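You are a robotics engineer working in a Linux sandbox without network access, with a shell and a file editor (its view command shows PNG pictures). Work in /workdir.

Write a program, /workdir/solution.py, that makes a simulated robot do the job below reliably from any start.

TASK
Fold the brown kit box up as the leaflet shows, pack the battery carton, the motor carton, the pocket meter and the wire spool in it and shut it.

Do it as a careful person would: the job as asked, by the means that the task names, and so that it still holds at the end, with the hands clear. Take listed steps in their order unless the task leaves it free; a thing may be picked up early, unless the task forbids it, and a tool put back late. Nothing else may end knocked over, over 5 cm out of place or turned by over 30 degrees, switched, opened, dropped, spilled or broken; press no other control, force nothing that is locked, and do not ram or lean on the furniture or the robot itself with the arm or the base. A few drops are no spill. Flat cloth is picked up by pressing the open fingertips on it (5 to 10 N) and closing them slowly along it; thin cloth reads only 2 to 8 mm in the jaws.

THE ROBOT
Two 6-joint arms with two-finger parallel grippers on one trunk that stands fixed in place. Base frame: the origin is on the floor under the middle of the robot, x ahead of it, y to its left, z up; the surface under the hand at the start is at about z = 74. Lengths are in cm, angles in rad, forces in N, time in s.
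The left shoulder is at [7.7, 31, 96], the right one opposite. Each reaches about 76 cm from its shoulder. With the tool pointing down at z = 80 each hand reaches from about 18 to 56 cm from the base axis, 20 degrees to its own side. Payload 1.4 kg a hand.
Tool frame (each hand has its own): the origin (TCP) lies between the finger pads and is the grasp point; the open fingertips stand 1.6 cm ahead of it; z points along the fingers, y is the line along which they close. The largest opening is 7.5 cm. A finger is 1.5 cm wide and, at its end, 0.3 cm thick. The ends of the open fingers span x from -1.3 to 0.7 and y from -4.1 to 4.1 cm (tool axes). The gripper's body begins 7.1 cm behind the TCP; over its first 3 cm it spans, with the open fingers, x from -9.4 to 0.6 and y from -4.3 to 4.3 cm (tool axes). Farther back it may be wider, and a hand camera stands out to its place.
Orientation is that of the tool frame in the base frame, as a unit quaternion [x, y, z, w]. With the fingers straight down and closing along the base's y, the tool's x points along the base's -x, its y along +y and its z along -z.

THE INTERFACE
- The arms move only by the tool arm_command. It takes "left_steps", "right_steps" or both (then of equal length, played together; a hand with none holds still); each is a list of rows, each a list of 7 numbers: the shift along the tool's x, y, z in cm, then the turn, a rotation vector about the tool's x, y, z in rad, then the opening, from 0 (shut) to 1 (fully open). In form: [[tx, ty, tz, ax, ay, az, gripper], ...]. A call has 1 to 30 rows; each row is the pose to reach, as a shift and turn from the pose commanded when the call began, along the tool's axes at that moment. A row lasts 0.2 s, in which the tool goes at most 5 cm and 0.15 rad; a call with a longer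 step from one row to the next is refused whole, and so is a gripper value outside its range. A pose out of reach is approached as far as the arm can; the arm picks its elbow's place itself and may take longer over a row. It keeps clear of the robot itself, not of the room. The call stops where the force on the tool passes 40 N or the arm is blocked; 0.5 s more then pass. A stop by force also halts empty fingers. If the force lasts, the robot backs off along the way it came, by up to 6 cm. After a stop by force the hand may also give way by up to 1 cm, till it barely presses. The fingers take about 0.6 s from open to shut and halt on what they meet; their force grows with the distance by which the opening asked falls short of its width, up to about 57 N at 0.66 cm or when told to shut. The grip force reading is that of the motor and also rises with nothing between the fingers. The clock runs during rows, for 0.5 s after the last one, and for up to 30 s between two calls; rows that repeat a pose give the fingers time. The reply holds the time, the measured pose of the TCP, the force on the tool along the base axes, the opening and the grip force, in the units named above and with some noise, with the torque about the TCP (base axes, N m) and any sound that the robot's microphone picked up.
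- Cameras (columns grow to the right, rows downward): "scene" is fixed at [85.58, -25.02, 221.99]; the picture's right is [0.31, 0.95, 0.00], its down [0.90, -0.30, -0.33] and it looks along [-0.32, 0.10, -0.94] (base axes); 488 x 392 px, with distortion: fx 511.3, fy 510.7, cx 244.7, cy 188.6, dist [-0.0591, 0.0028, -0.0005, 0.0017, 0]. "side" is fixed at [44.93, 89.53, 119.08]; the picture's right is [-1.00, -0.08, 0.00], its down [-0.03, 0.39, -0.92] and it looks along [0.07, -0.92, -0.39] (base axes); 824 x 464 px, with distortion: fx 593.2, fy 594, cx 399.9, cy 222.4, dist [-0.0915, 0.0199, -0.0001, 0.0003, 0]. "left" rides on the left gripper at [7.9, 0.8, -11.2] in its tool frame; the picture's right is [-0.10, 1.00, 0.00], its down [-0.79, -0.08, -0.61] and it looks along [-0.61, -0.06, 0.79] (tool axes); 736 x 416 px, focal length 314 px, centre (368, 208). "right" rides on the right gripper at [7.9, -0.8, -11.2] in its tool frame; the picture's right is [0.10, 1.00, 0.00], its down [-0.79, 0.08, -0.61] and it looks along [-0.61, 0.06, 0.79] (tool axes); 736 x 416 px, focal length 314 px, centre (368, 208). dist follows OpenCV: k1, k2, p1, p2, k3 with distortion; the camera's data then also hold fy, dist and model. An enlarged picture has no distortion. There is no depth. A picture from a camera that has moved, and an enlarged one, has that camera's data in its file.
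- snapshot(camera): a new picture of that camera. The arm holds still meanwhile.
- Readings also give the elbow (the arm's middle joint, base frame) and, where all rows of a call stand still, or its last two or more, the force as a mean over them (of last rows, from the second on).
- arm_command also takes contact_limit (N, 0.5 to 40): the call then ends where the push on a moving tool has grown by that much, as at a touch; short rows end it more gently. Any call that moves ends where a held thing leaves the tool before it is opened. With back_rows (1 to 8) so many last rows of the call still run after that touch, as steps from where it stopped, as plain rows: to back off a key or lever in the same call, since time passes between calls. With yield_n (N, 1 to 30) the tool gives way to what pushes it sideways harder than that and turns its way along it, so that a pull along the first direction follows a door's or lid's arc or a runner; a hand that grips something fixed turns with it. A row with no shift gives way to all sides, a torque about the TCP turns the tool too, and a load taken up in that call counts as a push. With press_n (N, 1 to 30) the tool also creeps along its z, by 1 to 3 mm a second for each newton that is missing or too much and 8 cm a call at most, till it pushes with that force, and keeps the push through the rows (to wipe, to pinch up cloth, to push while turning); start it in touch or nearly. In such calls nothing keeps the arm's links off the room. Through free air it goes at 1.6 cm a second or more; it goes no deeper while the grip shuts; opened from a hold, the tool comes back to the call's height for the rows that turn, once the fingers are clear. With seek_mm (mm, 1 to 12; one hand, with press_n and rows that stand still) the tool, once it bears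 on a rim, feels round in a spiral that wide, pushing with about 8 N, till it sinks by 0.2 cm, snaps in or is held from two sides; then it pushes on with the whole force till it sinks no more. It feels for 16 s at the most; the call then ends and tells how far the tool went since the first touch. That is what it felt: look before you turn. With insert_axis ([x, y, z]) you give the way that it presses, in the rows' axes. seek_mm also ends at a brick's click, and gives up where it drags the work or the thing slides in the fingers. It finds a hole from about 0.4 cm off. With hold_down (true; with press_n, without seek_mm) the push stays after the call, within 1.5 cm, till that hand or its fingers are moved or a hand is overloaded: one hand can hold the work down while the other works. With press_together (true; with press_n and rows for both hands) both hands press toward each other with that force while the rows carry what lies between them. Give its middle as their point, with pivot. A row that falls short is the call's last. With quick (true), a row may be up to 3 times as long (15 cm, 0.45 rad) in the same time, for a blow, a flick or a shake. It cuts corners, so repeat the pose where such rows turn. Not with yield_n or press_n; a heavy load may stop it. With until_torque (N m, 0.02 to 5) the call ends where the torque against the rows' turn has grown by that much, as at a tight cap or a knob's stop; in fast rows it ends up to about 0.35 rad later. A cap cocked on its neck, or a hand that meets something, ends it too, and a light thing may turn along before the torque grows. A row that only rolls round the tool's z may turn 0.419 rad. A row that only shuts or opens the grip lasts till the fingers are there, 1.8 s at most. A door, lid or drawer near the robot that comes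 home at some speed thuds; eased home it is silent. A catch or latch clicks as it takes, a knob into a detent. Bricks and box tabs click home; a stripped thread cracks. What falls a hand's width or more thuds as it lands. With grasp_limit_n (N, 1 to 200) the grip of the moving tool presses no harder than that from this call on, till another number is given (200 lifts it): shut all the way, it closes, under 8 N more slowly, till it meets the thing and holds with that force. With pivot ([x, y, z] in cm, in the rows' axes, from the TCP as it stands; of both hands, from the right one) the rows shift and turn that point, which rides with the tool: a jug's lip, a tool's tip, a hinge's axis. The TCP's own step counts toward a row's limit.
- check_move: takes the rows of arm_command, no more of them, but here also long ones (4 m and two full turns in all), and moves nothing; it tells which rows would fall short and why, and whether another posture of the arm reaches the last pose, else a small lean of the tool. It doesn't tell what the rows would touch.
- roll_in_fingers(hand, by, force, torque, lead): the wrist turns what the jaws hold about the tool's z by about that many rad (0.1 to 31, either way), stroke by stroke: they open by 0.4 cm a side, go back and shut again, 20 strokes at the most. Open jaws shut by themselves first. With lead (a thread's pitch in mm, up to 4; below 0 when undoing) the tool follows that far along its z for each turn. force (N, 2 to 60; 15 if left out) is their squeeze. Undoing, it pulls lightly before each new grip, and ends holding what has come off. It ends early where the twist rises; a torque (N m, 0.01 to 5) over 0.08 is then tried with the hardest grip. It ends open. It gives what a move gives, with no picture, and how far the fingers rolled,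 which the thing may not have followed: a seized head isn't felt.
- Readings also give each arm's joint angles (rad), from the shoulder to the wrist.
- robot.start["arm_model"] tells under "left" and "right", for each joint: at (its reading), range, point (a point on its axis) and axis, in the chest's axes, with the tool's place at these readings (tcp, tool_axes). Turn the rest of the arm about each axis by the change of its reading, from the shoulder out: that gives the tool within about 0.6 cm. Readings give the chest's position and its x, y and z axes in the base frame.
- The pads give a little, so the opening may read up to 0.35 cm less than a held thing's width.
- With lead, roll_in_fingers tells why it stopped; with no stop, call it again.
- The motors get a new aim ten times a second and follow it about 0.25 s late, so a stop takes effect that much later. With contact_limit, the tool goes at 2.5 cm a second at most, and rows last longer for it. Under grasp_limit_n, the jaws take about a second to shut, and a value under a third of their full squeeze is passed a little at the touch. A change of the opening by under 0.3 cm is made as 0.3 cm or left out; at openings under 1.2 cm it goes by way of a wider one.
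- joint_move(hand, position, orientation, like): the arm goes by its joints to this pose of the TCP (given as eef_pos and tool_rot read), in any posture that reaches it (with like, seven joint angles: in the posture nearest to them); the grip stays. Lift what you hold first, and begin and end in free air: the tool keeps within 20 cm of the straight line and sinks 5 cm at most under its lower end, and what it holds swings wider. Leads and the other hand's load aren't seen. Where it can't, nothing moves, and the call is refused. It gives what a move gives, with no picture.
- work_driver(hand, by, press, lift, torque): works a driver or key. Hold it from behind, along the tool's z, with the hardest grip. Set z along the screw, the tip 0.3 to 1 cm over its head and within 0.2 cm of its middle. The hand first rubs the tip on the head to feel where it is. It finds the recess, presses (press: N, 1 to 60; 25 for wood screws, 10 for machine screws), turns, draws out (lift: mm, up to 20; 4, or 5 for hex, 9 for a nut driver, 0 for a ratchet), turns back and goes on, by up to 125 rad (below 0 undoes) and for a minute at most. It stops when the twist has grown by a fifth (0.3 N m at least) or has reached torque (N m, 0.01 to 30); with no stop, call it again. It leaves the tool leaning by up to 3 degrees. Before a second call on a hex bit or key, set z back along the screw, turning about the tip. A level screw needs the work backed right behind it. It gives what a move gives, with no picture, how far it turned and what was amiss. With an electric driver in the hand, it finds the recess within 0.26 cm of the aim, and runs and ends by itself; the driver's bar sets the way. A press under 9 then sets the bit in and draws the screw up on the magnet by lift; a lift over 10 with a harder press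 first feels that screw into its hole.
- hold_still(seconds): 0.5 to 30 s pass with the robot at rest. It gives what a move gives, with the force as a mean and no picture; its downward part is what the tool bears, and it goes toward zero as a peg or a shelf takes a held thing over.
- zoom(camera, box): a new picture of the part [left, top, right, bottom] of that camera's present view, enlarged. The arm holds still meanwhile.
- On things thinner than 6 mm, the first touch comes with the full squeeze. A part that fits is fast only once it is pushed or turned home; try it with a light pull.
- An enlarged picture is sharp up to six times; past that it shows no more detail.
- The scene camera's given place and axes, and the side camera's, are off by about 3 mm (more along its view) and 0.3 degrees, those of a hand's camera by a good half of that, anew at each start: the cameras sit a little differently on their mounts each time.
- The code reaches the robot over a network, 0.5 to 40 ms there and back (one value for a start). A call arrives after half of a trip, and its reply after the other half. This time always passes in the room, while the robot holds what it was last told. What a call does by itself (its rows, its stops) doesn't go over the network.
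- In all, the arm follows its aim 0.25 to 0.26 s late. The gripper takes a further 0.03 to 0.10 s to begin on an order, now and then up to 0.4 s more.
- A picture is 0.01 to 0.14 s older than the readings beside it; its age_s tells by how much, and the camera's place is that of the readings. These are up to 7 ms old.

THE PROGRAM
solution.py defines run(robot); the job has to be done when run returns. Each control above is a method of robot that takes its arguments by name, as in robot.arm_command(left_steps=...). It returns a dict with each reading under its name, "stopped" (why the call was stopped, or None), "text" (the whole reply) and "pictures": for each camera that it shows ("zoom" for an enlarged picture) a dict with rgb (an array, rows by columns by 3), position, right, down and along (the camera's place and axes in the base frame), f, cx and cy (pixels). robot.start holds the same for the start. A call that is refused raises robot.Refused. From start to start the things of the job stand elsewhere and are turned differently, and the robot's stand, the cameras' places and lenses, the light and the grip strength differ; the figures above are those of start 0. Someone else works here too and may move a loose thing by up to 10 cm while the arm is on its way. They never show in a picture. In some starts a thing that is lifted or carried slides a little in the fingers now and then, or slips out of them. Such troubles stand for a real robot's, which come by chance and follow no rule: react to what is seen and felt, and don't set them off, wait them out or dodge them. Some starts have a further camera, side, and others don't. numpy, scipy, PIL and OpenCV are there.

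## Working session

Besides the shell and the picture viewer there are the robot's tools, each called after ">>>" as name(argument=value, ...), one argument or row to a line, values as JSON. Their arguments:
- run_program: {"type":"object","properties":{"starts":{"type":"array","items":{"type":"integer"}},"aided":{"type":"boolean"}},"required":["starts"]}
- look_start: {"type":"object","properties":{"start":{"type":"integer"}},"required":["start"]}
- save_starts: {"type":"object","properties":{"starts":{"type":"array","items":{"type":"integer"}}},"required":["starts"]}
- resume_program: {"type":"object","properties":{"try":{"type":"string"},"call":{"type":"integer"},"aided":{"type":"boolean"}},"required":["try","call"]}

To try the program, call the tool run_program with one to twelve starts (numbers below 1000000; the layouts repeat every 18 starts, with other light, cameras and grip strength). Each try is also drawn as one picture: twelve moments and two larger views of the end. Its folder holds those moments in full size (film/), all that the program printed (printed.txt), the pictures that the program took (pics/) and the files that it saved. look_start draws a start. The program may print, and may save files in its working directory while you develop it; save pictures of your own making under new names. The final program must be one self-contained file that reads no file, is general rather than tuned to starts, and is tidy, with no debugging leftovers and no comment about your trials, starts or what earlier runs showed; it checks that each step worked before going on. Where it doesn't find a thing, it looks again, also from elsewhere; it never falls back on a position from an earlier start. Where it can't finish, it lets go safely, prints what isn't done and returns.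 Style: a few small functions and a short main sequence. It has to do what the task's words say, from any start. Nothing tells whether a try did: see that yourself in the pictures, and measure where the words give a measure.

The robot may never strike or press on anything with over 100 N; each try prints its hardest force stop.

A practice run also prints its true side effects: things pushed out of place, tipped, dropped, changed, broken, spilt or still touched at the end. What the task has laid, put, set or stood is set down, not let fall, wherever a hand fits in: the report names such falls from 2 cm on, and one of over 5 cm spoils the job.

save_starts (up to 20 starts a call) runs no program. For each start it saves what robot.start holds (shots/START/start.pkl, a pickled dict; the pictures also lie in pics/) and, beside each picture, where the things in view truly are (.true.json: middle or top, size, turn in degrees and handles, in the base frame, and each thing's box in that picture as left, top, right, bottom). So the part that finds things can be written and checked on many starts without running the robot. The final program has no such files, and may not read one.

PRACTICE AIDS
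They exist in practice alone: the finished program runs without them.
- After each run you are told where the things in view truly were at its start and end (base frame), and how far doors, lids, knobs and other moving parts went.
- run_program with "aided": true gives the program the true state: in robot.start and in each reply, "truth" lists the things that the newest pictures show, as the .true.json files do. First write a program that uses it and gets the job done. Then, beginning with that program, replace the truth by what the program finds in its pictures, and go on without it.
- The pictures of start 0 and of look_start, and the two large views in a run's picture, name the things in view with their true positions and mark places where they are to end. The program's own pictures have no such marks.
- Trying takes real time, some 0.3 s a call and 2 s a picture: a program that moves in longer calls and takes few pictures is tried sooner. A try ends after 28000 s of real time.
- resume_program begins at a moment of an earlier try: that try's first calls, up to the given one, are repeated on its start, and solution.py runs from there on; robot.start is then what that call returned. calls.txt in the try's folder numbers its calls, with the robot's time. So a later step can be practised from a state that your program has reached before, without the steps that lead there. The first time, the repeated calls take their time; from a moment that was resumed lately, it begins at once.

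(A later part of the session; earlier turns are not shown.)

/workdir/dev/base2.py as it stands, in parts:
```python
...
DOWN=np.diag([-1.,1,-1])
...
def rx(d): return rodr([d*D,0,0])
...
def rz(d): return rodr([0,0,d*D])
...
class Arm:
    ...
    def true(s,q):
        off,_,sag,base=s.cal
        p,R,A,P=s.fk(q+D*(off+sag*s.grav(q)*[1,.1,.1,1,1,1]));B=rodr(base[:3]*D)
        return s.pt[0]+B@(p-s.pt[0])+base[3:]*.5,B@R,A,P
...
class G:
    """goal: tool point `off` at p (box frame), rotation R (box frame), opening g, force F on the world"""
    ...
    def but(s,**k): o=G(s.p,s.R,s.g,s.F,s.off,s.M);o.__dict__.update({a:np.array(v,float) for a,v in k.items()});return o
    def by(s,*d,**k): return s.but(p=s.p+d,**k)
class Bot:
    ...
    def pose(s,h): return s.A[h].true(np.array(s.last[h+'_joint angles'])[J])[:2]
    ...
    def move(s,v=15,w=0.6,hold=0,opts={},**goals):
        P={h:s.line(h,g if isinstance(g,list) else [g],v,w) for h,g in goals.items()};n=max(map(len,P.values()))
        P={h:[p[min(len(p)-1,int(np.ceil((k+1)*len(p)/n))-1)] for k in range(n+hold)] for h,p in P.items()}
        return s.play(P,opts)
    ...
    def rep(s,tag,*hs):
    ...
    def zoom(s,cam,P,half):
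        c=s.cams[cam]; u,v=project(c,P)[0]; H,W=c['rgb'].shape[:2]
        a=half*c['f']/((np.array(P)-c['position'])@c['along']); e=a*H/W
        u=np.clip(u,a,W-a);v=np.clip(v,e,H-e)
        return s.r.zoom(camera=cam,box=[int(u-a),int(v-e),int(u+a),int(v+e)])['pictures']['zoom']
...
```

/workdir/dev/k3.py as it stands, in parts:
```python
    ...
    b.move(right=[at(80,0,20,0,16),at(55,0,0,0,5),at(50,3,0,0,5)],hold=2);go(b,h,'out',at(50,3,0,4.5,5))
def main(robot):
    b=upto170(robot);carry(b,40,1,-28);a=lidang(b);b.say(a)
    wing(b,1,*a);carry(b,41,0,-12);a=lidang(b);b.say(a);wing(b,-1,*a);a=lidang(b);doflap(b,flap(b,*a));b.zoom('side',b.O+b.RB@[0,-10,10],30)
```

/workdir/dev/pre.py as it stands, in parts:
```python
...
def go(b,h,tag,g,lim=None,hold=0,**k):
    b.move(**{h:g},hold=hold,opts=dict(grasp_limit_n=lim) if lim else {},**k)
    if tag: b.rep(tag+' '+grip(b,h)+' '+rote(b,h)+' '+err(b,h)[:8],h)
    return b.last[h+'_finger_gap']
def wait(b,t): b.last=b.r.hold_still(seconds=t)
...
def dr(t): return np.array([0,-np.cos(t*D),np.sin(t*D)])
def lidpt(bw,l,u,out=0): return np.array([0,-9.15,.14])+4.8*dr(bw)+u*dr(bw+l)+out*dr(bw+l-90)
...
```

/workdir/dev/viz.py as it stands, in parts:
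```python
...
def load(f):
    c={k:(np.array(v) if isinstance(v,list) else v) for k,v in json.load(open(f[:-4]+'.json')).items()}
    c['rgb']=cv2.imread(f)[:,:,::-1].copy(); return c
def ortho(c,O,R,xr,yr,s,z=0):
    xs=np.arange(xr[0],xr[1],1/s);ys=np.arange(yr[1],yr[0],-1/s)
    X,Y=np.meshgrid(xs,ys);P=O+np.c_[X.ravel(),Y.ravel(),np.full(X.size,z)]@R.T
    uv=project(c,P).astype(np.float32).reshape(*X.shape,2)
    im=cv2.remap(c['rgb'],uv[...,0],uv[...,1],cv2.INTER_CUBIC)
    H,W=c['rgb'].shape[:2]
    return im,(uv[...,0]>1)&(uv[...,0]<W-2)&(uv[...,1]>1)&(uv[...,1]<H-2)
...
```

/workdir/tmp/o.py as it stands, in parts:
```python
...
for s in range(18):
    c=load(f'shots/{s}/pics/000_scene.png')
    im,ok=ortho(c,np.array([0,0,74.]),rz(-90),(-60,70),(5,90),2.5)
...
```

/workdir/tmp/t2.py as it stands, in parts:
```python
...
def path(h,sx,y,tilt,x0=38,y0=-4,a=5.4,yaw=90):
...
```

>>> resume_program(
  try="077_start17",
  call=170,
  aided=true,
)

```text
start 17: the program ran to its end; ended at 453 s after 32 calls; force stops 0; side effects: kit box front is still touched; kit box inner is still touched; picture: runs/078_start17/film.png
truly, at the start (base frame, cm): brown kit box middle [40.8, 5.0, 74.1], turned -178.0 degrees; battery carton middle [63.6, 24.4, 74.8], turned -121.0 degrees; brown kit box inside top [40.9, 4.9, 74.3], turned -178.0 degrees; motor carton middle [29.4, 28.1, 75.1], turned -89.0 degrees; pocket meter middle [60.7, 7.6, 75.0], turned 176.0 degrees; wire spool middle [37.8, 31.6, 75.0], turned 59.0 degrees; brown kit box right back ear middle [30.1, -6.8, 74.1], turned to 0.0 degrees (shut 90.0, open 0.0); brown kit box right side middle [29.8, 4.7, 74.1], turned to 0.0 degrees (shut 90.0, open 0.0); brown kit box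 right front ear middle [29.5, 16.5, 74.1], turned to -0.0 degrees (shut 90.0, open 0.0); brown kit box inner wall middle [40.4, 22.0, 74.1], turned to 0.0 degrees (shut 90.0, open 0.0); brown kit box wall top middle [40.5, 19.3, 74.1], turned to -0.0 degrees (shut 90.0, open 0.0); brown kit box front wall middle [40.5, 16.6, 74.1], turned to -0.0 degrees (shut 90.0, open 0.0); brown kit box back wall middle [41.2, -6.5, 74.1], turned to -0.0 degrees (shut 90.0, open 0.0); brown kit box right lid wing middle [31.4, -18.2, 74.1], turned to 0.0 degrees (shut 90.0, open 0.0); brown kit box lid middle [41.5, -17.6, 74.1], turned to 0.0 degrees (shut 90.0, open 0.0); brown kit box left front ear middle [51.6, 17.1, 74.1], turned to -0.0 degrees (shut 90.0, open 0.0)
truly, at the end (base frame, cm): brown kit box middle [40.8, -0.2, 74.1], turned 166.0 degrees; battery carton middle [63.6, 24.4, 74.8], turned -121.0 degrees; brown kit box inside top [40.7, -0.3, 74.3], turned 166.0 degrees; motor carton middle [29.4, 28.1, 75.1], turned -89.0 degrees; pocket meter middle [60.7, 7.6, 75.0], turned 176.0 degrees; wire spool middle [37.8, 31.6, 75.0], turned 59.0 degrees; brown kit box inner wall middle [42.7, 8.1, 76.6], turned to 92.8 degrees (shut 90.0, open 0.0); brown kit box front wall middle [42.9, 8.7, 76.6], turned to 90.4 degrees (shut 90.0, open 0.0); brown kit box wall top middle [42.8, 8.4, 79.0], turned to 87.9 degrees (shut 90.0, open 0.0); brown kit box left front ear middle [48.4, 7.1, 76.6], turned to 89.8 degrees (shut 90.0, open 0.0); brown kit box lid flap middle [34.8, -24.9, 90.4], turned to 55.7 degrees (shut 90.0, open 0.0); brown kit box left side middle [49.2, -2.2, 76.6], turned to 89.1 degrees (shut 90.0, open 0.0); brown kit box right side middle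 [32.3, 1.9, 76.6], turned to 89.2 degrees (shut 90.0, open 0.0); brown kit box lid middle [36.2, -19.2, 82.5], turned to 15.6 degrees (shut 90.0, open 0.0); brown kit box right lid wing middle [28.3, -16.2, 84.0], turned to 86.3 degrees (shut 90.0, open 0.0); brown kit box left lid wing middle [44.5, -20.1, 84.0], turned to 87.0 degrees (shut 90.0, open 0.0)
truly, parts that move: brown kit box right back ear turns from 90 (shut) to 0 (open) degrees: 0 at the start, 0 to 96.4 on the way, 96.3 at the end; brown kit box right side turns from 90 (shut) to 0 (open) degrees: 0 at the start, 0 to 89.2 on the way, 89.2 at the end; brown kit box right front ear turns from 90 (shut) to 0 (open) degrees: -0 at the start, -0 to -0 on the way, -0 at the end; brown kit box inner wall turns from 90 (shut) to 0 (open) degrees: 0 at the start, 0 to 92.9 on the way, 92.8 at the end; brown kit box wall top turns from 90 (shut) to 0 (open) degrees: -0 at the start, -0 to 88.9 on the way, 87.9 at the end; brown kit box front wall turns from 90 (shut) to 0 (open) degrees: -0 at the start, -0 to 90.5 on the way, 90.4 at the end; brown kit box back wall turns from 90 (shut) to 0 (open) degrees: -0 at the start, -0 to 90.7 on the way, 34.4 at the end; brown kit box right lid wing turns from 90 (shut) to 0 (open) degrees: 0 at the start, 0 to 150.9 on the way, 86.3 at the end
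```

```bash
cd /workdir; ./L 078 6 | cut -c1-170
```

```text
/workdir/runs/078_start17
#170 left b~40 L=17 LF=-1 B-0.3,0.4,-0.0 y-5 t0 |l 0.1,9.3,1.02 e0.1,0.5,0.1 F3,-1,10
#172 carried BW=39 B-0.0,-0.4,-0.0 y-29 t0 |l 0.4,8.7,1.01 e0.4,-0.1,0.1 F2,-2,10
#172 (39, 17)
#174 grip gap0.20 f53.6 r-1.5,-1.0,-0.0 err 0.5  b~40  B-0.0,-0.4,-0.0 y-29 t0 |r 10.4,-20.5,14.66 e-0.3,-0.0,0.3 F1,0,-0
#176 t90 gap0.20 f53.9 r-1.7,-1.2,1.2 err 0.6  b~38 LLWg=91 L=21 B-0.0,-0.4,-0.0 y-29 t0 |r 8.2,-18.4,15.91 e-0.0,-0.0,0.2 F5,3,2
#176  b~38  B-0.0,-0.4,-0.0 y-29 t0 |l 0.3,8.7,0.97 e0.3,-0.1,0.1 F2,-2,9
#177 t152 gap0.20 f53.6 r-1.9,-1.1,0.3 err 0.6  b~37 LLWg=152 LF=-14 B-0.2,-0.3,-0.0 y-29 t0 |r 5.9,-19.5,15.20 e-0.2,-0.1,0.2 F4,1,3
#177  b~37  B-0.2,-0.3,-0.0 y-29 t0 |l 0.3,8.8,0.97 e0.3,-0.0,0.1 F2,-1,11
#181 out gap2.51 f0.1 r-2.4,-1.0,-0.1 err 0.6  b~38 LLWg=87 L=16 LF=-1 B-0.2,-0.3,-0.0 y-29 t0 |r 7.6,-20.2,20.74 e-0.5,-0.1,-0.2 F-2,1,-3
#183 carried b~38 IW=93 B-0.0,-0.3,-0.0 y-13 t0 |l 0.4,8.7,1.02 e0.4,-0.1,0.1 F7,-3,10
#183 (np.float64(35.241292674963695), 16.2)
#185 grip gap0.20 f54.4 r-1.7,-0.8,0.5 err 0.4  b~36 RLWg=19 B-0.0,-0.3,0.1 y-13 t0 |r -10.9,-20.6,14.10 e-0.3,0.2,0.1 F2,1,0
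#187 t90 gap0.20 f54.3 r-1.2,-0.4,-0.7 err 0.8  b~35 RLWg=89 B-0.2,-0.2,-0.0 y-13 t0 |r -8.5,-19.2,15.19 e-0.2,0.3,0.2 F-2,-1,0
#187  b~35  B-0.2,-0.2,-0.0 y-13 t0 |l 0.4,8.7,1.01 e0.4,-0.1,0.1 F2,-2,10
#188 t152 gap0.20 f54.1 r-1.1,-0.4,-0.5 err 0.4  b~35 BW=34 L=18 LF=-6 RLWg=151 B-0.2,-0.2,-0.0 y-14 t0 |r -6.4,-20.3,14.31 e-0.3,0.3,0.1 F-5,-1,-2
#188  b~35  B-0.2,-0.2,-0.0 y-14 t0 |l 0.4,8.8,1.01 e0.4,-0.0,0.1 F3,-2,11
#192 out gap2.51 f0.0 r-2.4,0.1,-0.2 err 0.5  b~36 LF=-1 RLWg=86 B-0.2,-0.2,-0.0 y-13 t0 |r -8.6,-21.6,20.06 e-0.5,0.1,-0.0 F-3,-0,-3
#194 grip gap0.20 f53.9 r-2.1,-0.5,-0.2 err 0.5  b~36 LF=2 B-0.2,-0.2,-0.0 y-13 t0 |r -0.3,-25.0,17.59 e-0.3,-0.0,0.4 F1,-0,1
#195 t30 gap0.20 f53.9 r-2.0,-0.3,-0.2 err 0.8  b~29 LF=31 B-0.2,-0.2,-0.0 y-13 t0 |r -0.3,-26.1,16.32 e-0.3,-0.1,0.3 F-3,-1,1
#196 t75 gap0.20 f54.3 r-1.5,-0.3,-0.4 err 0.7  b~22 L=15 LF=75 B-0.2,-0.2,-0.0 y-14 t0 |r -0.4,-27.2,13.81 e-0.4,-0.0,0.2 F2,-1,2
#197 t100 gap0.20 f54.0 r-1.8,-0.0,-0.3 err 0.7  b~19 LF=100 B-0.2,-0.2,-0.0 y-14 t0 |r -0.4,-27.7,12.10 e-0.4,-0.0,0.2 F-1,-3,-0
#201 out gap3.00 f0.1 r-2.1,-0.0,0.1 err 0.5  b~28 LF=56 B-0.2,-0.2,-0.0 y-14 t0 |r -2.0,-25.0,20.44 e-0.5,-0.1,-0.1 F0,-1,-2
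```

View /workdir/tmp/a.png

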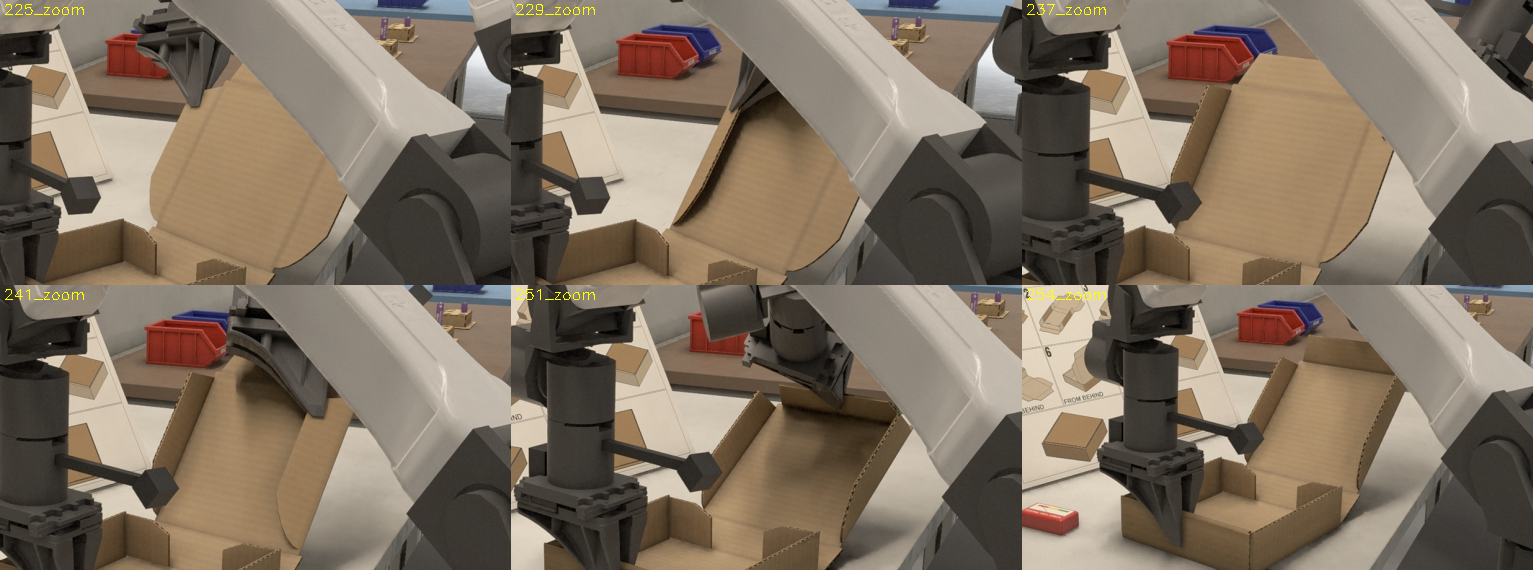

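```bash
cd /workdir; sed 's/^def main(robot):/def upto201(robot):/; s/;b.zoom(.side.,b.O+b.RB@\[0,-10,10\],30)$/;return b/' dev/k3.py >> dev/pre.py
cat > dev/k4.py <<'E'
def heard(b): return str([l for l in b.last['text'].split('\n') if 'eard' in l])
def pushA(bw,l,u,lean,gap=0,N=None,FB=0,x=-1):
    N=30/(u+4.8*np.cos(l*D)*(l<30)) if N is None else N
    return G(lidpt(bw,l,u,.3)+x*X,rx(lean)@DOWN,gap/7.5,N*dr(bw+l+90)+FB*Y,(.1,gap/2,1.8),-FB*gap*np.sin(lean*D)*-X)
def stop(y,z,lean,gap,F): return G((0,y,z),rx(-lean)@DOWN,gap/7.5,-F*Y,(.1,gap/2,1.8))
def shut(b):
    h='right';H=b.H;pic=lambda:b.zoom('side',b.O+b.RB@[0,0,7],22)
    b.move(right=[G((-2,-33,20),rx(25)@DOWN),G((-2,-32,12),rx(55)@DOWN),pushA(24,16,15,62,N=0)])
    for gs in([(30,22,13,62),(38,24,10,62),(47,24,8,60),(57,24,6.5,58)],[(67,23,5.5,56),(77,23,5,54),(86,24,4.6,52),(91,30,4.5,50)]):
        gs=[pushA(*g) for g in gs];b.move(right=gs,left=H.but(F=-14*Z-gs[-1].F[1]*Y,M=140*X),v=8);b.rep('r',h,'left')
    pic()
    go(b,'left','roll',[stop(9.3,.9,0,.9,5),stop(9.3,.9,0,2.4,5),stop(9.3,3.5,10,2.4,5),stop(9.3,3.7,60,2.4,5)],v=4);pic()
    for gs in([(90,40,4.7,48,2),(90,50,5,45,4)],[(90,58,5.3,42,6),(90,66,5.5,38,6.4)]):
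        gs=[pushA(*g) for g in gs];b.move(right=gs,left=stop(9.3,3.7,60,2.4,gs[-1].F[1]),v=4,hold=1);b.rep('c',h,'left');pic()
    horn=lambda y,F:G((0,y,5.5),rx(-17)@DOWN,0,-F*Y,(.1,-.3,1.8))
    go(b,'left','horn',[stop(13,4.5,60,2,0),horn(13,0)]);pic()
    b.move(left=[horn(11,0),horn(8.1,6)],right=pushA(90,66,5.5,38,6.4,8,5),v=4,hold=2);b.rep('tuck',h,'left');pic()
    for l,lean,gap,N in((76,29,6.2,13),(85,21,6,15)):
        b.move(right=pushA(90,l,5.5,lean,gap,N,5),left=horn(8.3,6),v=3,hold=2);b.rep('down'+heard(b),h,'left');pic()
    b.move(left=[horn(12,0),horn(12,0).by(0,0,4)],right=pushA(90,88,5.5,18,6,12));b.rep('off'+heard(b),h)
    P=G((0,7,5.1),rx(-17)@DOWN,0);b.move(left=[P.by(0,0,4),P,P.but(F=-12*Z)],v=4,hold=3);b.rep('press'+heard(b),'left');wait(b,5)
    b.move(right=pushA(90,90,5.5,18,6,0).by(0,-6,6),left=[P,P.by(0,5,6)]);wait(b,3);b.rep('end');pic()
def main(robot):
    b=upto201(robot);shut(b)
E
./mk k4 17 078 201; tail -30 tmp/log.txt | cut -c1-150 | grep -i "far\|short"
```

```text
L body [44. -3. 80.  2.] R finger [44. -7. 80.  1.]
arm-arm min 1.3 at call 119; calls under: [119 120]
plateL min 1.3 at call 86; calls under: [86]
plateR min 1.7 at call 171; calls under: []
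tableL min -2.6 at call 43; calls under: [43 44 45 46 47 49 50 57 58 59 60 61]
tableR min -5.9 at call 13; calls under: [ 2  3 11 12 13 14 15 17 18 19 20 21]
```

>>> resume_program(
  try="078_start17",
  call=201,
  aided=true,
)

```text
start 17: the program ran to its end; ended at 494 s after 24 calls; force stops 0; side effects: kit box lid is still touched; picture: runs/079_start17/film.png
truly, at the start (base frame, cm): brown kit box middle [40.8, 5.0, 74.1], turned -178.0 degrees; battery carton middle [63.6, 24.4, 74.8], turned -121.0 degrees; brown kit box inside top [40.9, 4.9, 74.3], turned -178.0 degrees; motor carton middle [29.4, 28.1, 75.1], turned -89.0 degrees; pocket meter middle [60.7, 7.6, 75.0], turned 176.0 degrees; wire spool middle [37.8, 31.6, 75.0], turned 59.0 degrees; brown kit box right back ear middle [30.1, -6.8, 74.1], turned to 0.0 degrees (shut 90.0, open 0.0); brown kit box right side middle [29.8, 4.7, 74.1], turned to 0.0 degrees (shut 90.0, open 0.0); brown kit box right front ear middle [29.5, 16.5, 74.1], turned to -0.0 degrees (shut 90.0, open 0.0); brown kit box inner wall middle [40.4, 22.0, 74.1], turned to 0.0 degrees (shut 90.0, open 0.0); brown kit box wall top middle [40.5, 19.3, 74.1], turned to -0.0 degrees (shut 90.0, open 0.0); brown kit box front wall middle [40.5, 16.6, 74.1], turned to -0.0 degrees (shut 90.0, open 0.0); brown kit box back wall middle [41.2, -6.5, 74.1], turned to -0.0 degrees (shut 90.0, open 0.0); brown kit box right lid wing middle [31.4, -18.2, 74.1], turned to 0.0 degrees (shut 90.0, open 0.0); brown kit box lid middle [41.5, -17.6, 74.1], turned to 0.0 degrees (shut 90.0, open 0.0); brown kit box left front ear middle [51.6, 17.1, 74.1], turned to -0.0 degrees (shut 90.0, open 0.0)
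truly, at the end (base frame, cm): brown kit box middle [40.4, -0.5, 74.1], turned 168.0 degrees; battery carton middle [63.6, 24.4, 74.8], turned -121.0 degrees; brown kit box inside top [40.4, -0.7, 74.3], turned 168.0 degrees; motor carton middle [29.4, 28.1, 75.1], turned -89.0 degrees; pocket meter middle [60.7, 7.6, 75.0], turned 176.0 degrees; wire spool middle [37.8, 31.6, 75.0], turned 59.0 degrees; brown kit box lid middle [38.8, -8.5, 86.0], turned to 57.7 degrees (shut 90.0, open 0.0); brown kit box wall top middle [42.2, 8.1, 79.0], turned to 86.8 degrees (shut 90.0, open 0.0); brown kit box right lid wing middle [31.0, -5.0, 85.6], turned to 86.3 degrees (shut 90.0, open 0.0); brown kit box back wall middle [38.3, -10.8, 76.2], turned to 57.2 degrees (shut 90.0, open 0.0); brown kit box front wall middle [42.3, 8.5, 76.6], turned to 89.4 degrees (shut 90.0, open 0.0); brown kit box right back ear middle [32.7, -8.0, 76.6], turned to 88.7 degrees (shut 90.0, open 0.0); brown kit box inner wall middle [42.1, 7.8, 76.6], turned to 92.3 degrees (shut 90.0, open 0.0); brown kit box left lid wing middle [47.2, -8.4, 85.5], turned to 87.0 degrees (shut 90.0, open 0.0); brown kit box left back ear middle [44.5, -10.5, 76.6], turned to 88.6 degrees (shut 90.0, open 0.0); brown kit box right front ear middle [36.6, 9.3, 76.6], turned to 89.6 degrees (shut 90.0, open 0.0)
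truly, parts that move: brown kit box right back ear turns from 90 (shut) to 0 (open) degrees: 0 at the start, 0 to 96.4 on the way, 88.7 at the end; brown kit box right side turns from 90 (shut) to 0 (open) degrees: 0 at the start, 0 to 89.2 on the way, 89.2 at the end; brown kit box right front ear turns from 90 (shut) to 0 (open) degrees: -0 at the start, -0 to 89.6 on the way, 89.6 at the end; brown kit box inner wall turns from 90 (shut) to 0 (open) degrees: 0 at the start, 0 to 92.9 on the way, 92.3 at the end; brown kit box wall top turns from 90 (shut) to 0 (open) degrees: -0 at the start, -0 to 88.9 on the way, 86.8 at the end; brown kit box front wall turns from 90 (shut) to 0 (open) degrees: -0 at the start, -0 to 90.5 on the way, 89.4 at the end; brown kit box back wall turns from 90 (shut) to 0 (open) degrees: -0 at the start, -0 to 90.7 on the way, 57.2 at the end; brown kit box right lid wing turns from 90 (shut) to 0 (open) degrees: 0 at the start, 0 to 150.9 on the way, 86.3 at the end
```

```bash
cd /workdir; ./L 079 9 | cut -c1-190
```

```text
/workdir/runs/079_start17
#201 out gap3.00 f0.1 r-2.1,-0.0,0.1 err 0.5  b~28 LF=56 B-0.2,-0.2,-0.0 y-14 t0 |r -2.0,-25.0,20.44 e-0.5,-0.1,-0.1 F0,-1,-2
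#203 r b~59 BW=59 L=23 B-0.2,-0.1,-0.0 y-13 t0 |r -1.3,-12.7,11.05 e-0.3,0.3,0.5 F2,-1,0 |l 0.3,8.6,0.93 e0.3,-0.2,0.0 F4,-2,15
#204 r b~90 BW=91 L=34 B-0.2,-0.1,-0.0 y-13 t0 |r -1.3,-6.6,8.78 e-0.3,0.4,-0.2 F-5,-4,3 |l 0.3,8.4,0.91 e0.3,-0.4,0.0 F3,2,14
#206 roll gap2.38 f0.5 r-1.5,-0.4,-0.7 err 0.6  b~90 LBE=95 L=42 B-0.5,-0.9,-0.0 y-13 t0 |l -0.2,8.1,3.97 e-0.2,-1.2,0.3 F-2,-1,-0
#208 c b~90 L=62 B-0.5,-0.9,-0.0 y-13 t0 |r -1.2,-4.8,9.18 e-0.2,0.7,0.8 F4,2,4 |l -0.1,8.2,4.13 e-0.1,-1.1,0.4 F-1,-0,2
#210 c b~91 L=71 LF=53 B-0.4,-1.0,-0.0 y-13 t0 |r -1.1,-3.0,9.94 e-0.1,1.2,2.5 F-1,-3,14 |l 0.0,8.5,3.90 e0.0,-0.8,0.2 F1,2,-0
#212 horn gap0.00 f41.0 r-0.4,0.1,-0.3 err 0.4  b~89 LBE=93 L=87 LF=44 B-0.4,-1.0,-0.0 y-13 t0 |l -0.1,12.9,5.11 e-0.1,-0.1,-0.4 F-2,0,-1
#214 tuck b~90 LF=40 B-0.4,-0.9,-0.0 y-13 t0 |r -1.2,-2.7,9.37 e-0.2,1.5,1.9 F-1,-3,12 |l -0.0,5.3,6.36 e-0.0,-2.8,0.9 F-2,1,-0
#216 down[] b~90 LBE=95 B-0.4,-0.9,-0.0 y-13 t0 |r -1.1,-2.2,8.38 e-0.1,1.6,1.8 F-2,-4,17 |l 0.1,5.2,6.35 e0.1,-3.1,0.8 F1,0,0
#218 down[] b~91 LF=38 B-0.3,-0.8,-0.0 y-13 t0 |r -1.0,-2.0,7.41 e-0.0,1.7,1.7 F-2,-3,19 |l 0.2,5.2,6.35 e0.2,-3.1,0.8 F1,0,0
#220 off[] b~90 LBE=94 LF=35 B-0.3,-0.8,-0.0 y-13 t0 |r -0.7,-2.2,7.05 e0.3,1.5,1.6 F-1,2,18
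#221 press[] b~87 BW=87 LBE=91 L=92 LF=-21 RBE=90 B-0.3,-0.8,-0.0 y-13 t0 |l 0.2,6.9,4.88 e0.2,-0.1,-0.2 F0,-1,10
#224 end b~58 BW=57 LBE=89 L=58 LF=-2 B-0.5,-0.6,-0.0 y-12 t0
```

View /workdir/tmp/a.png

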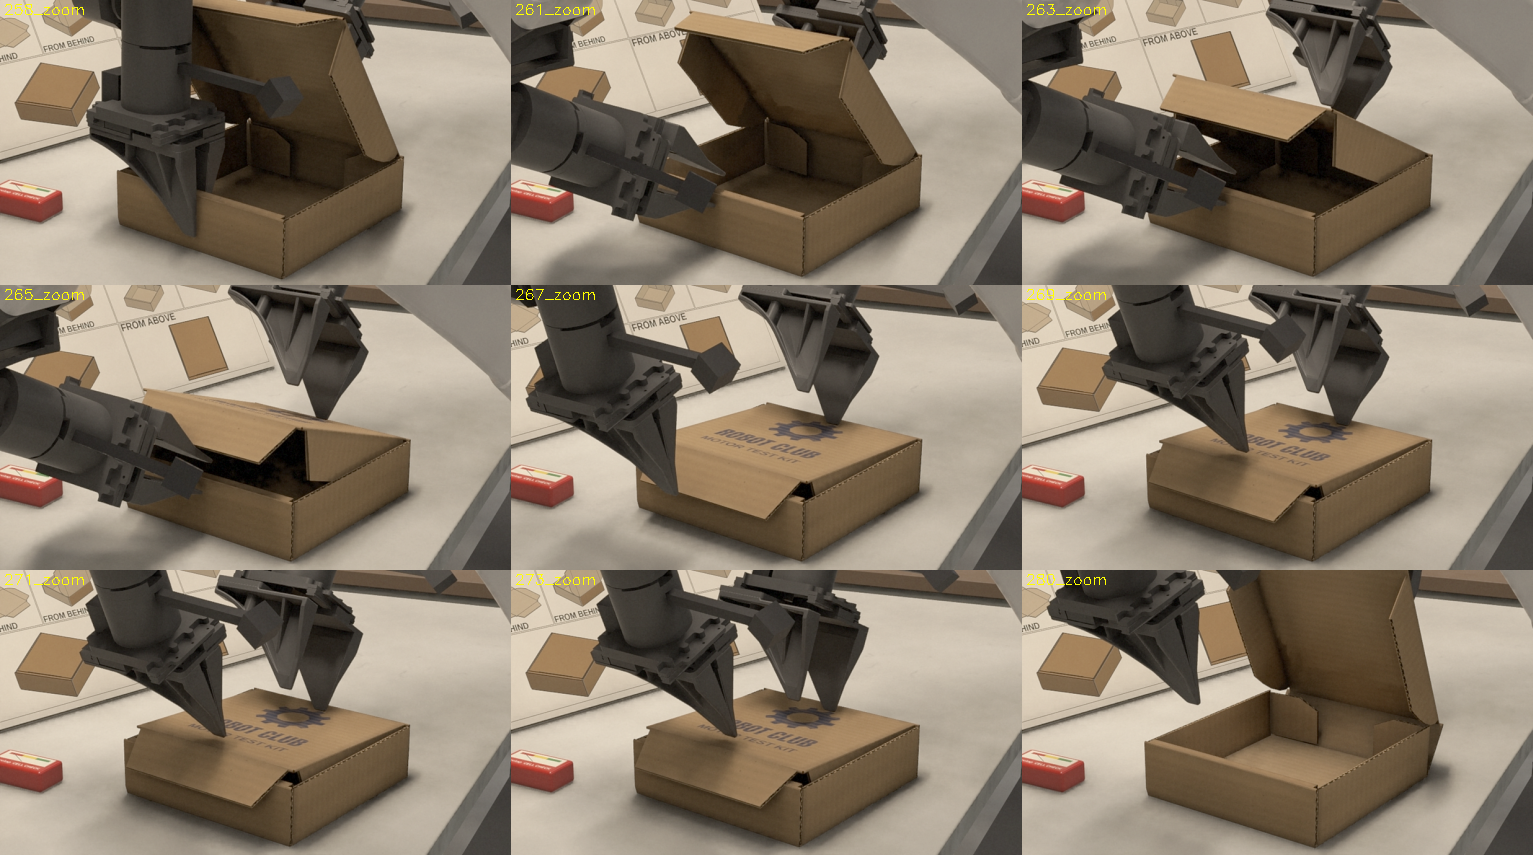

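```bash
cd /workdir; python3 - <<'E'
s=open('dev/k4.py').read()
a=s.index('def shut(b)');e=s.index('def main')
s=s[:a]+'''def vee(l,N,FB,gap=7.3,zB=3.2):
    B=np.array([0,-9.29,zB]);O=lidpt(90,l,0,.2);d=dr(90+l);k=(O-B)@d;u=-k+np.sqrt(k*k-(O-B)@(O-B)+gap*gap);e=O+u*d-B
    FA=N*dr(180+l)
    return G(B-X,rx(np.degrees(np.arctan2(e[2],e[1])))@DOWN,gap/7.5,FA+FB*Y,(.1,-gap/2,1.8),np.cross(e,FA))
def lidnow(b):
    p,R=b.pose('right');A=(p+R@[.1,3.65,1.8]-b.O)@b.RB;d=A-lidpt(90,0,0);return 90-np.degrees(np.arctan2(d[2]-.2,d[1]))
def shut(b):
    h='right';H=b.H;pic=lambda:b.zoom('side',b.O+b.RB@[0,0,7],22)
    b.move(right=[G((-2,-33,20),rx(25)@DOWN),G((-2,-32,12),rx(55)@DOWN),pushA(24,16,15,62,N=0)])
    for gs in([(30,22,13,62),(38,24,10,62),(47,24,8,60),(57,24,6.5,58)],[(67,23,5.5,58),(77,23,5.3,60,3),(86,24,5.2,62,6),(90,26,5.2,64,7.3,3)]):
        gs=[pushA(*g) for g in gs];b.move(right=gs,left=H.but(F=-14*Z-gs[-1].F[1]*Y,M=140*X),v=8);b.rep('r',h,'left')
    go(b,h,'vee',vee(32,2.5,3),v=3);pic()
    S=lambda F:stop(9.3,3.7,60,2.4,F)
    go(b,'left','roll',[stop(9.3,.9,0,.9,3),stop(9.3,.9,0,2.4,4),stop(9.3,3.5,10,2.4,4),S(4)],v=4)
    b.move(right=[vee(l,3,3) for l in(40,48,56,64)],left=S(5),v=4,w=.3,hold=1);b.rep('c %.0f'%lidnow(b),h,'left');pic()
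    horn=lambda y,z,F:G((0,y,z),rx(-17)@DOWN,0,-F*Y,(.1,-.3,1.8))
    b.move(left=S(0).by(0,1,0),right=vee(64,3,1),v=4)
    go(b,'left','horn %.0f'%lidnow(b),[stop(13,4.5,60,2,0),horn(13,8.3,0)]);pic()
    b.move(left=[horn(10.3,8.3,0),horn(9,8.3,3),horn(7.2,8.3,7)],right=vee(65,4,5),v=3,hold=2);b.rep('tuck %.0f'%lidnow(b),h,'left');pic()
    for l,N,y,z in((75,8,7.8,5.9),(83,13,8.3,5.7)):
        b.move(right=vee(l,N,5),left=horn(y,z,6),v=3,w=.2,hold=2);b.rep('down %.0f'%lidnow(b)+heard(b),h,'left');pic()
    b.move(left=[horn(12,6,0),horn(12,10,0)],right=vee(85,10,1));b.rep('off %.0f'%lidnow(b)+heard(b),h)
    P=G((0,7,5.1),rx(-17)@DOWN,0);b.move(left=[P.by(0,0,4),P,P.but(F=-12*Z)],v=4,hold=3);b.rep('press'+heard(b),'left');wait(b,5);pic()
    b.move(right=vee(88,0,0).by(0,-6,6),left=[P,P.by(0,5,6)]);wait(b,5);b.rep('end');pic()
'''+s[e:]
open('dev/k4.py','w').write(s)
E
./mk k4 17 079 203; tail -30 tmp/log.txt | cut -c1-150 | grep -i "far\|short"
```

```text
L body [44. -3. 80.  2.] R finger [44. -7. 80.  1.]
arm-arm min 1.3 at call 119; calls under: [119 120]
plateL min 1.3 at call 86; calls under: [86]
plateR min 1.7 at call 171; calls under: []
tableL min -2.6 at call 43; calls under: [43 44 45 46 47 49 50 57 58 59 60 61]
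tableR min -5.9 at call 13; calls under: [ 2  3 11 12 13 14 15 17 18 19 20 21]
```

>>> resume_program(
  try="079_start17",
  call=203,
  aided=true,
)

```text
start 17: the program ran to its end; ended at 502 s after 22 calls; force stops 0; side effects: none; picture: runs/080_start17/film.png
truly, at the start (base frame, cm): brown kit box middle [40.8, 5.0, 74.1], turned -178.0 degrees; battery carton middle [63.6, 24.4, 74.8], turned -121.0 degrees; brown kit box inside top [40.9, 4.9, 74.3], turned -178.0 degrees; motor carton middle [29.4, 28.1, 75.1], turned -89.0 degrees; pocket meter middle [60.7, 7.6, 75.0], turned 176.0 degrees; wire spool middle [37.8, 31.6, 75.0], turned 59.0 degrees; brown kit box right back ear middle [30.1, -6.8, 74.1], turned to 0.0 degrees (shut 90.0, open 0.0); brown kit box right side middle [29.8, 4.7, 74.1], turned to 0.0 degrees (shut 90.0, open 0.0); brown kit box right front ear middle [29.5, 16.5, 74.1], turned to -0.0 degrees (shut 90.0, open 0.0); brown kit box inner wall middle [40.4, 22.0, 74.1], turned to 0.0 degrees (shut 90.0, open 0.0); brown kit box wall top middle [40.5, 19.3, 74.1], turned to -0.0 degrees (shut 90.0, open 0.0); brown kit box front wall middle [40.5, 16.6, 74.1], turned to -0.0 degrees (shut 90.0, open 0.0); brown kit box back wall middle [41.2, -6.5, 74.1], turned to -0.0 degrees (shut 90.0, open 0.0); brown kit box right lid wing middle [31.4, -18.2, 74.1], turned to 0.0 degrees (shut 90.0, open 0.0); brown kit box lid middle [41.5, -17.6, 74.1], turned to 0.0 degrees (shut 90.0, open 0.0); brown kit box left front ear middle [51.6, 17.1, 74.1], turned to -0.0 degrees (shut 90.0, open 0.0)
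truly, at the end (base frame, cm): brown kit box middle [40.6, 1.1, 74.1], turned 166.0 degrees; battery carton middle [63.6, 24.4, 74.8], turned -121.0 degrees; brown kit box inside top [40.5, 0.9, 74.3], turned 166.0 degrees; motor carton middle [29.4, 28.1, 75.1], turned -89.0 degrees; pocket meter middle [60.7, 7.6, 75.0], turned 176.0 degrees; wire spool middle [37.8, 31.6, 75.0], turned 59.0 degrees; brown kit box wall top middle [42.7, 9.7, 79.0], turned to 86.5 degrees (shut 90.0, open 0.0); brown kit box back wall middle [38.3, -7.9, 76.6], turned to 87.9 degrees (shut 90.0, open 0.0); brown kit box front wall middle [42.7, 10.0, 76.6], turned to 89.4 degrees (shut 90.0, open 0.0); brown kit box inner wall middle [42.6, 9.3, 76.6], turned to 92.7 degrees (shut 90.0, open 0.0); brown kit box lid flap middle [42.5, 8.9, 76.3], turned to 85.5 degrees (shut 90.0, open 0.0); brown kit box right back ear middle [32.7, -5.9, 76.6], turned to 92.9 degrees (shut 90.0, open 0.0); brown kit box left back ear middle [44.3, -8.7, 76.6], turned to 93.0 degrees (shut 90.0, open 0.0); brown kit box right front ear middle [37.1, 11.1, 76.6], turned to 89.6 degrees (shut 90.0, open 0.0); brown kit box lid middle [40.4, 0.5, 78.6], turned to 94.2 degrees (shut 90.0, open 0.0); brown kit box left side middle [49.0, -1.0, 76.6], turned to 89.7 degrees (shut 90.0, open 0.0)
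truly, parts that move: brown kit box right back ear turns from 90 (shut) to 0 (open) degrees: 0 at the start, 0 to 98.2 on the way, 92.9 at the end; brown kit box right side turns from 90 (shut) to 0 (open) degrees: 0 at the start, 0 to 89.2 on the way, 89.2 at the end; brown kit box right front ear turns from 90 (shut) to 0 (open) degrees: -0 at the start, -0 to 89.9 on the way, 89.6 at the end; brown kit box inner wall turns from 90 (shut) to 0 (open) degrees: 0 at the start, 0 to 92.8 on the way, 92.7 at the end; brown kit box wall top turns from 90 (shut) to 0 (open) degrees: -0 at the start, -0 to 88 on the way, 86.5 at the end; brown kit box front wall turns from 90 (shut) to 0 (open) degrees: -0 at the start, -0 to 90.5 on the way, 89.4 at the end; brown kit box back wall turns from 90 (shut) to 0 (open) degrees: -0 at the start, -0 to 90.8 on the way, 87.9 at the end; brown kit box right lid wing turns from 90 (shut) to 0 (open) degrees: 0 at the start, 0 to 86.3 on the way, 86.2 at the end
```

```bash
cd /workdir; ./L 080 9 | cut -c1-190
```

```text
/workdir/runs/080_start17
#203 r b~59 BW=59 L=23 B-0.2,-0.1,-0.0 y-13 t0 |r -1.3,-12.7,11.05 e-0.3,0.3,0.5 F2,-1,0 |l 0.3,8.6,0.93 e0.3,-0.2,0.0 F4,-2,15
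#204 r b~86 BW=86 L=31 B-0.2,-0.1,-0.0 y-13 t0 |r -1.1,-7.1,9.46 e-0.1,0.0,-0.3 F1,-2,3 |l 0.2,8.6,0.93 e0.2,-0.2,0.0 F4,-1,15
#205 vee gap7.29 f0.1 r-2.4,-1.2,0.0 err 0.7  b~90 BW=91 B-0.2,-0.1,-0.0 y-13 t0 |r -1.0,-9.5,2.91 e-0.0,-0.2,-0.3 F0,-2,1
#207 roll gap2.38 f1.3 r2.7,-1.3,-0.6 err 2.2  b~103 LBE=96 L=35 B-0.8,0.2,2.3 y-14 t14 |l 0.1,9.5,2.54 e0.1,0.2,-1.2 F-7,1,1
#208 c 68 b~90 LBE=98 L=66 RBE=98 B-0.6,0.2,0.1 y-14 t0 |r -1.2,-9.3,2.85 e-0.2,-0.0,-0.3 F2,-2,1 |l 0.1,9.1,3.18 e0.1,-0.2,-0.5 F-1,2,-1
#211 horn 69 gap0.00 f41.4 r-0.5,0.3,-0.0 err 0.4  b~91  B-0.7,0.1,-0.0 y-14 t0 |l -0.0,12.9,7.96 e-0.0,-0.1,-0.3 F1,0,-2
#213 tuck 64 b~91 LBE=94 L=57 LF=123 RBE=96 B-0.6,1.2,-0.0 y-14 t0 |r -1.1,-8.4,3.52 e-0.1,0.9,0.3 F-0,-4,2 |l 0.1,6.0,8.34 e0.1,-1.2,0.0 F2,5,-0
#215 down 71[] b~91 L=65 LF=114 B-0.6,1.2,-0.0 y-14 t0 |r -1.1,-8.8,3.65 e-0.1,0.5,0.4 F-2,-7,10 |l 0.2,7.2,6.08 e0.2,-0.6,0.2 F-2,6,-0
#217 down 75[] b~91 L=68 LF=111 B-0.6,1.2,-0.0 y-14 t0 |r -1.2,-9.1,4.11 e-0.2,0.2,0.9 F-1,-8,16 |l 0.2,7.7,5.47 e0.2,-0.6,-0.2 F-0,6,-2
#219 off 94[] b~89 LBE=95 L=93 LF=88 B-0.6,1.1,-0.0 y-14 t0 |r -1.0,-9.5,2.34 e-0.0,-0.2,-0.9 F-0,-0,6
#220 press[] b~89 RBE=95 B-0.6,1.1,-0.0 y-14 t0 |l -0.2,7.3,4.18 e-0.2,0.3,-0.9 F-2,1,9
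#224 end b~87 BW=88 LBE=93 L=94 LF=86 RBE=93 B-0.6,1.0,-0.0 y-14 t0
```

View /workdir/tmp/a.png

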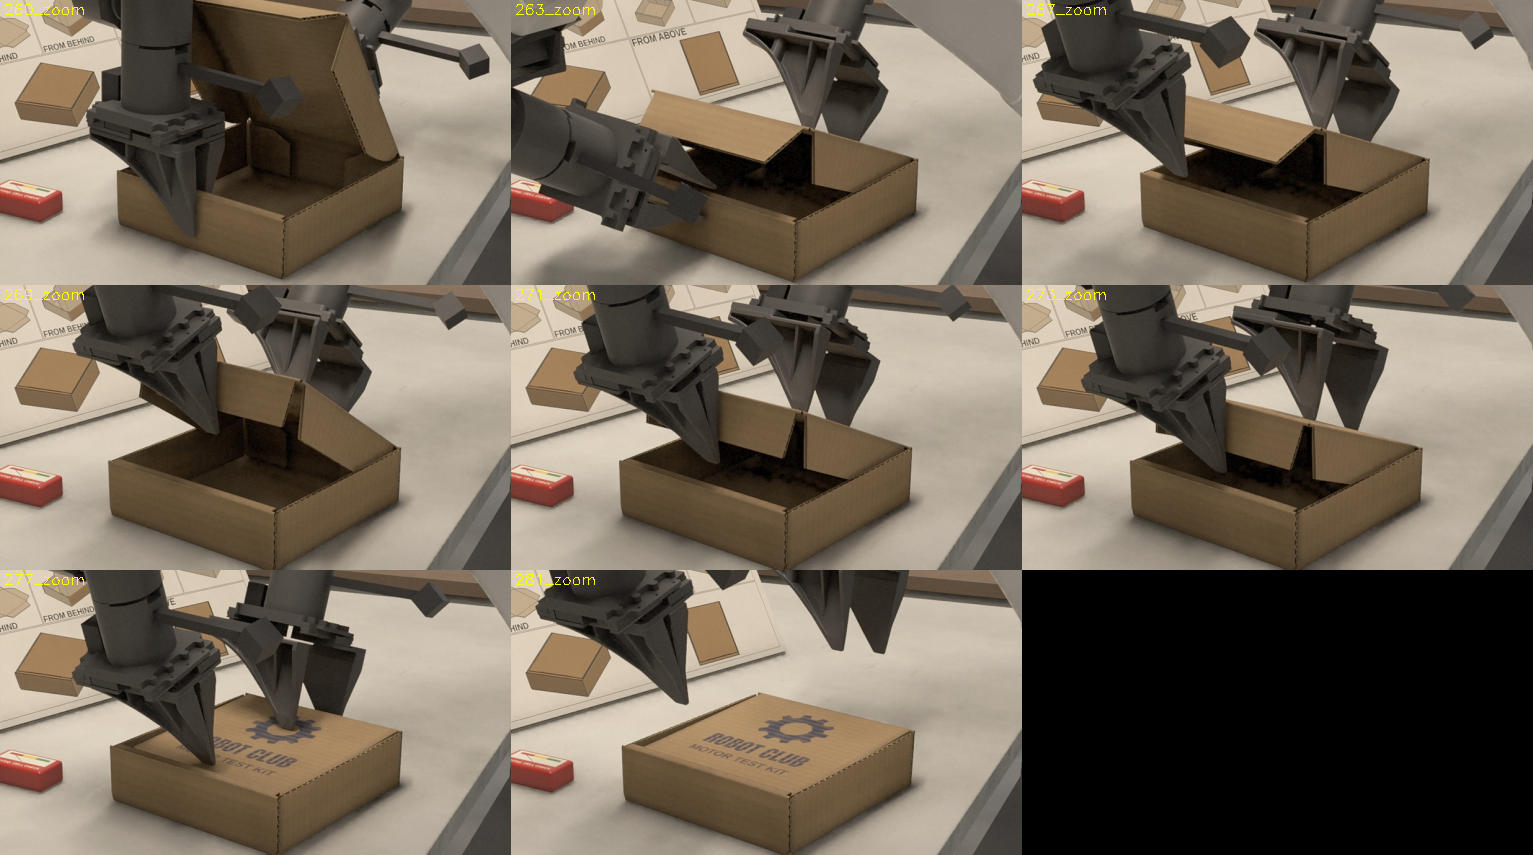

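```bash
cd /workdir
python3 - <<'E'
import json,glob,sys
sys.path.insert(0,'dev')
from viz import *
ims=[]
for s in range(18):
    d={}
    for f in glob.glob(f'/workdir/shots/{s}/pics/*.true.json'):
        for t in json.load(open(f))['things']: d[t['name']]=t
    b=d['brown kit box']
    print(s,'box %.0f,%.0f,%.0f'%(*b['centre'][:2],b['yaw']%360-180),' '.join('%s %.0f,%.0f,%.0f'%(k[0],*d[k]['centre'][:2],d[k].get('yaw',0)%180) if k in d else '?' for k in('battery carton','motor carton','pocket meter','wire spool')))
    c=load(f'shots/{s}/pics/000_scene.png');im,_=ortho(c,np.array([0,0,74.]),rz(-90),(-55,55),(10,85),3.4)
    im=np.ascontiguousarray(im[:,:,::-1])
    for x in range(20,85,10):
        v=int((85-x)*3.4)
        for y in range(-50,51,10): cv2.circle(im,(int((55-y)*3.4),v),1,(255,0,0) if y and x!=50 else (0,0,255),-1)
    cv2.putText(im,str(s),(340,20),0,.6,(0,255,255),2);ims.append(im)
ims+=[im*0]*2
cv2.imwrite('tmp/a.png',np.vstack([np.hstack(ims[k:k+4]) for k in range(0,20,4)]))
print(d['battery carton'],d['wire spool'])
E
```

```text
0 box 42,-27,10 b 43,28,105 m 42,6,75 p 69,7,84 w 46,16,64
1 box 32,-15,-11 b 28,16,172 m 31,26,96 p 41,17,108 w 45,37,178
2 box 38,-6,-30 b 39,27,22 m 66,28,178 p 30,33,130 w 55,14,92
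3 box 48,-15,5 b 38,19,78 m 43,9,14 p 55,16,149 w 55,25,107
4 box 37,-14,-13 b 30,24,165 m 47,12,169 p 38,16,111 w 28,13,96
5 box 49,-12,2 b 40,18,65 m 49,18,114 p 46,31,30 w 57,22,13
6 box 38,-15,-26 b 64,11,174 m 48,24,20 p 52,10,21 w 39,16,101
7 box 43,-16,-5 b 51,15,61 m 39,18,171 p 32,27,27 w 54,24,62
8 box 41,-23,-9 b 42,7,116 m 36,24,104 p 45,25,177 w 64,11,37
9 box 50,-7,4 b 59,39,123 m 35,23,149 p 58,19,28 w 45,21,89
10 box 41,-27,30 b 57,2,136 m 30,5,64 p 40,3,88 w 49,21,106
11 box 33,-18,-12 b 31,26,151 m 49,16,85 p 23,21,76 w 42,26,113
12 box 32,-8,22 b 25,34,53 m 40,17,92 p 52,24,88 w 24,22,40
13 box 34,-22,3 b 43,25,106 m 50,6,162 p 56,-3,51 w 39,4,50
14 box 38,-8,21 b 40,31,154 m 60,31,179 p 28,22,33 w 46,15,102
15 box 41,-19,-2 b 52,2,18 m 38,9,42 p 44,23,67 w 58,10,27
16 box 30,-17,4 b 24,9,91 m 43,13,170 p 24,19,61 w 33,16,58
17 box 41,5,2 b 64,24,59 m 29,28,91 p 61,8,176 w 38,32,59
{'name': 'battery carton', 'centre': [63.6, 24.4, 74.8], 'size': [5.9, 5.2, 1.6], 'yaw': -121.0, 'tilt': 0, 'foot_top_z': [74.0, 75.6], 'box': [343, 282, 393, 321]} {'name': 'wire spool', 'centre': [37.8, 31.6, 75.0], 'size': [4.2, 4.2, 2.1], 'yaw': 59.0, 'tilt': 0, 'foot_top_z': [74.0, 76.1], 'box': [418, 129, 459, 173]}
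```

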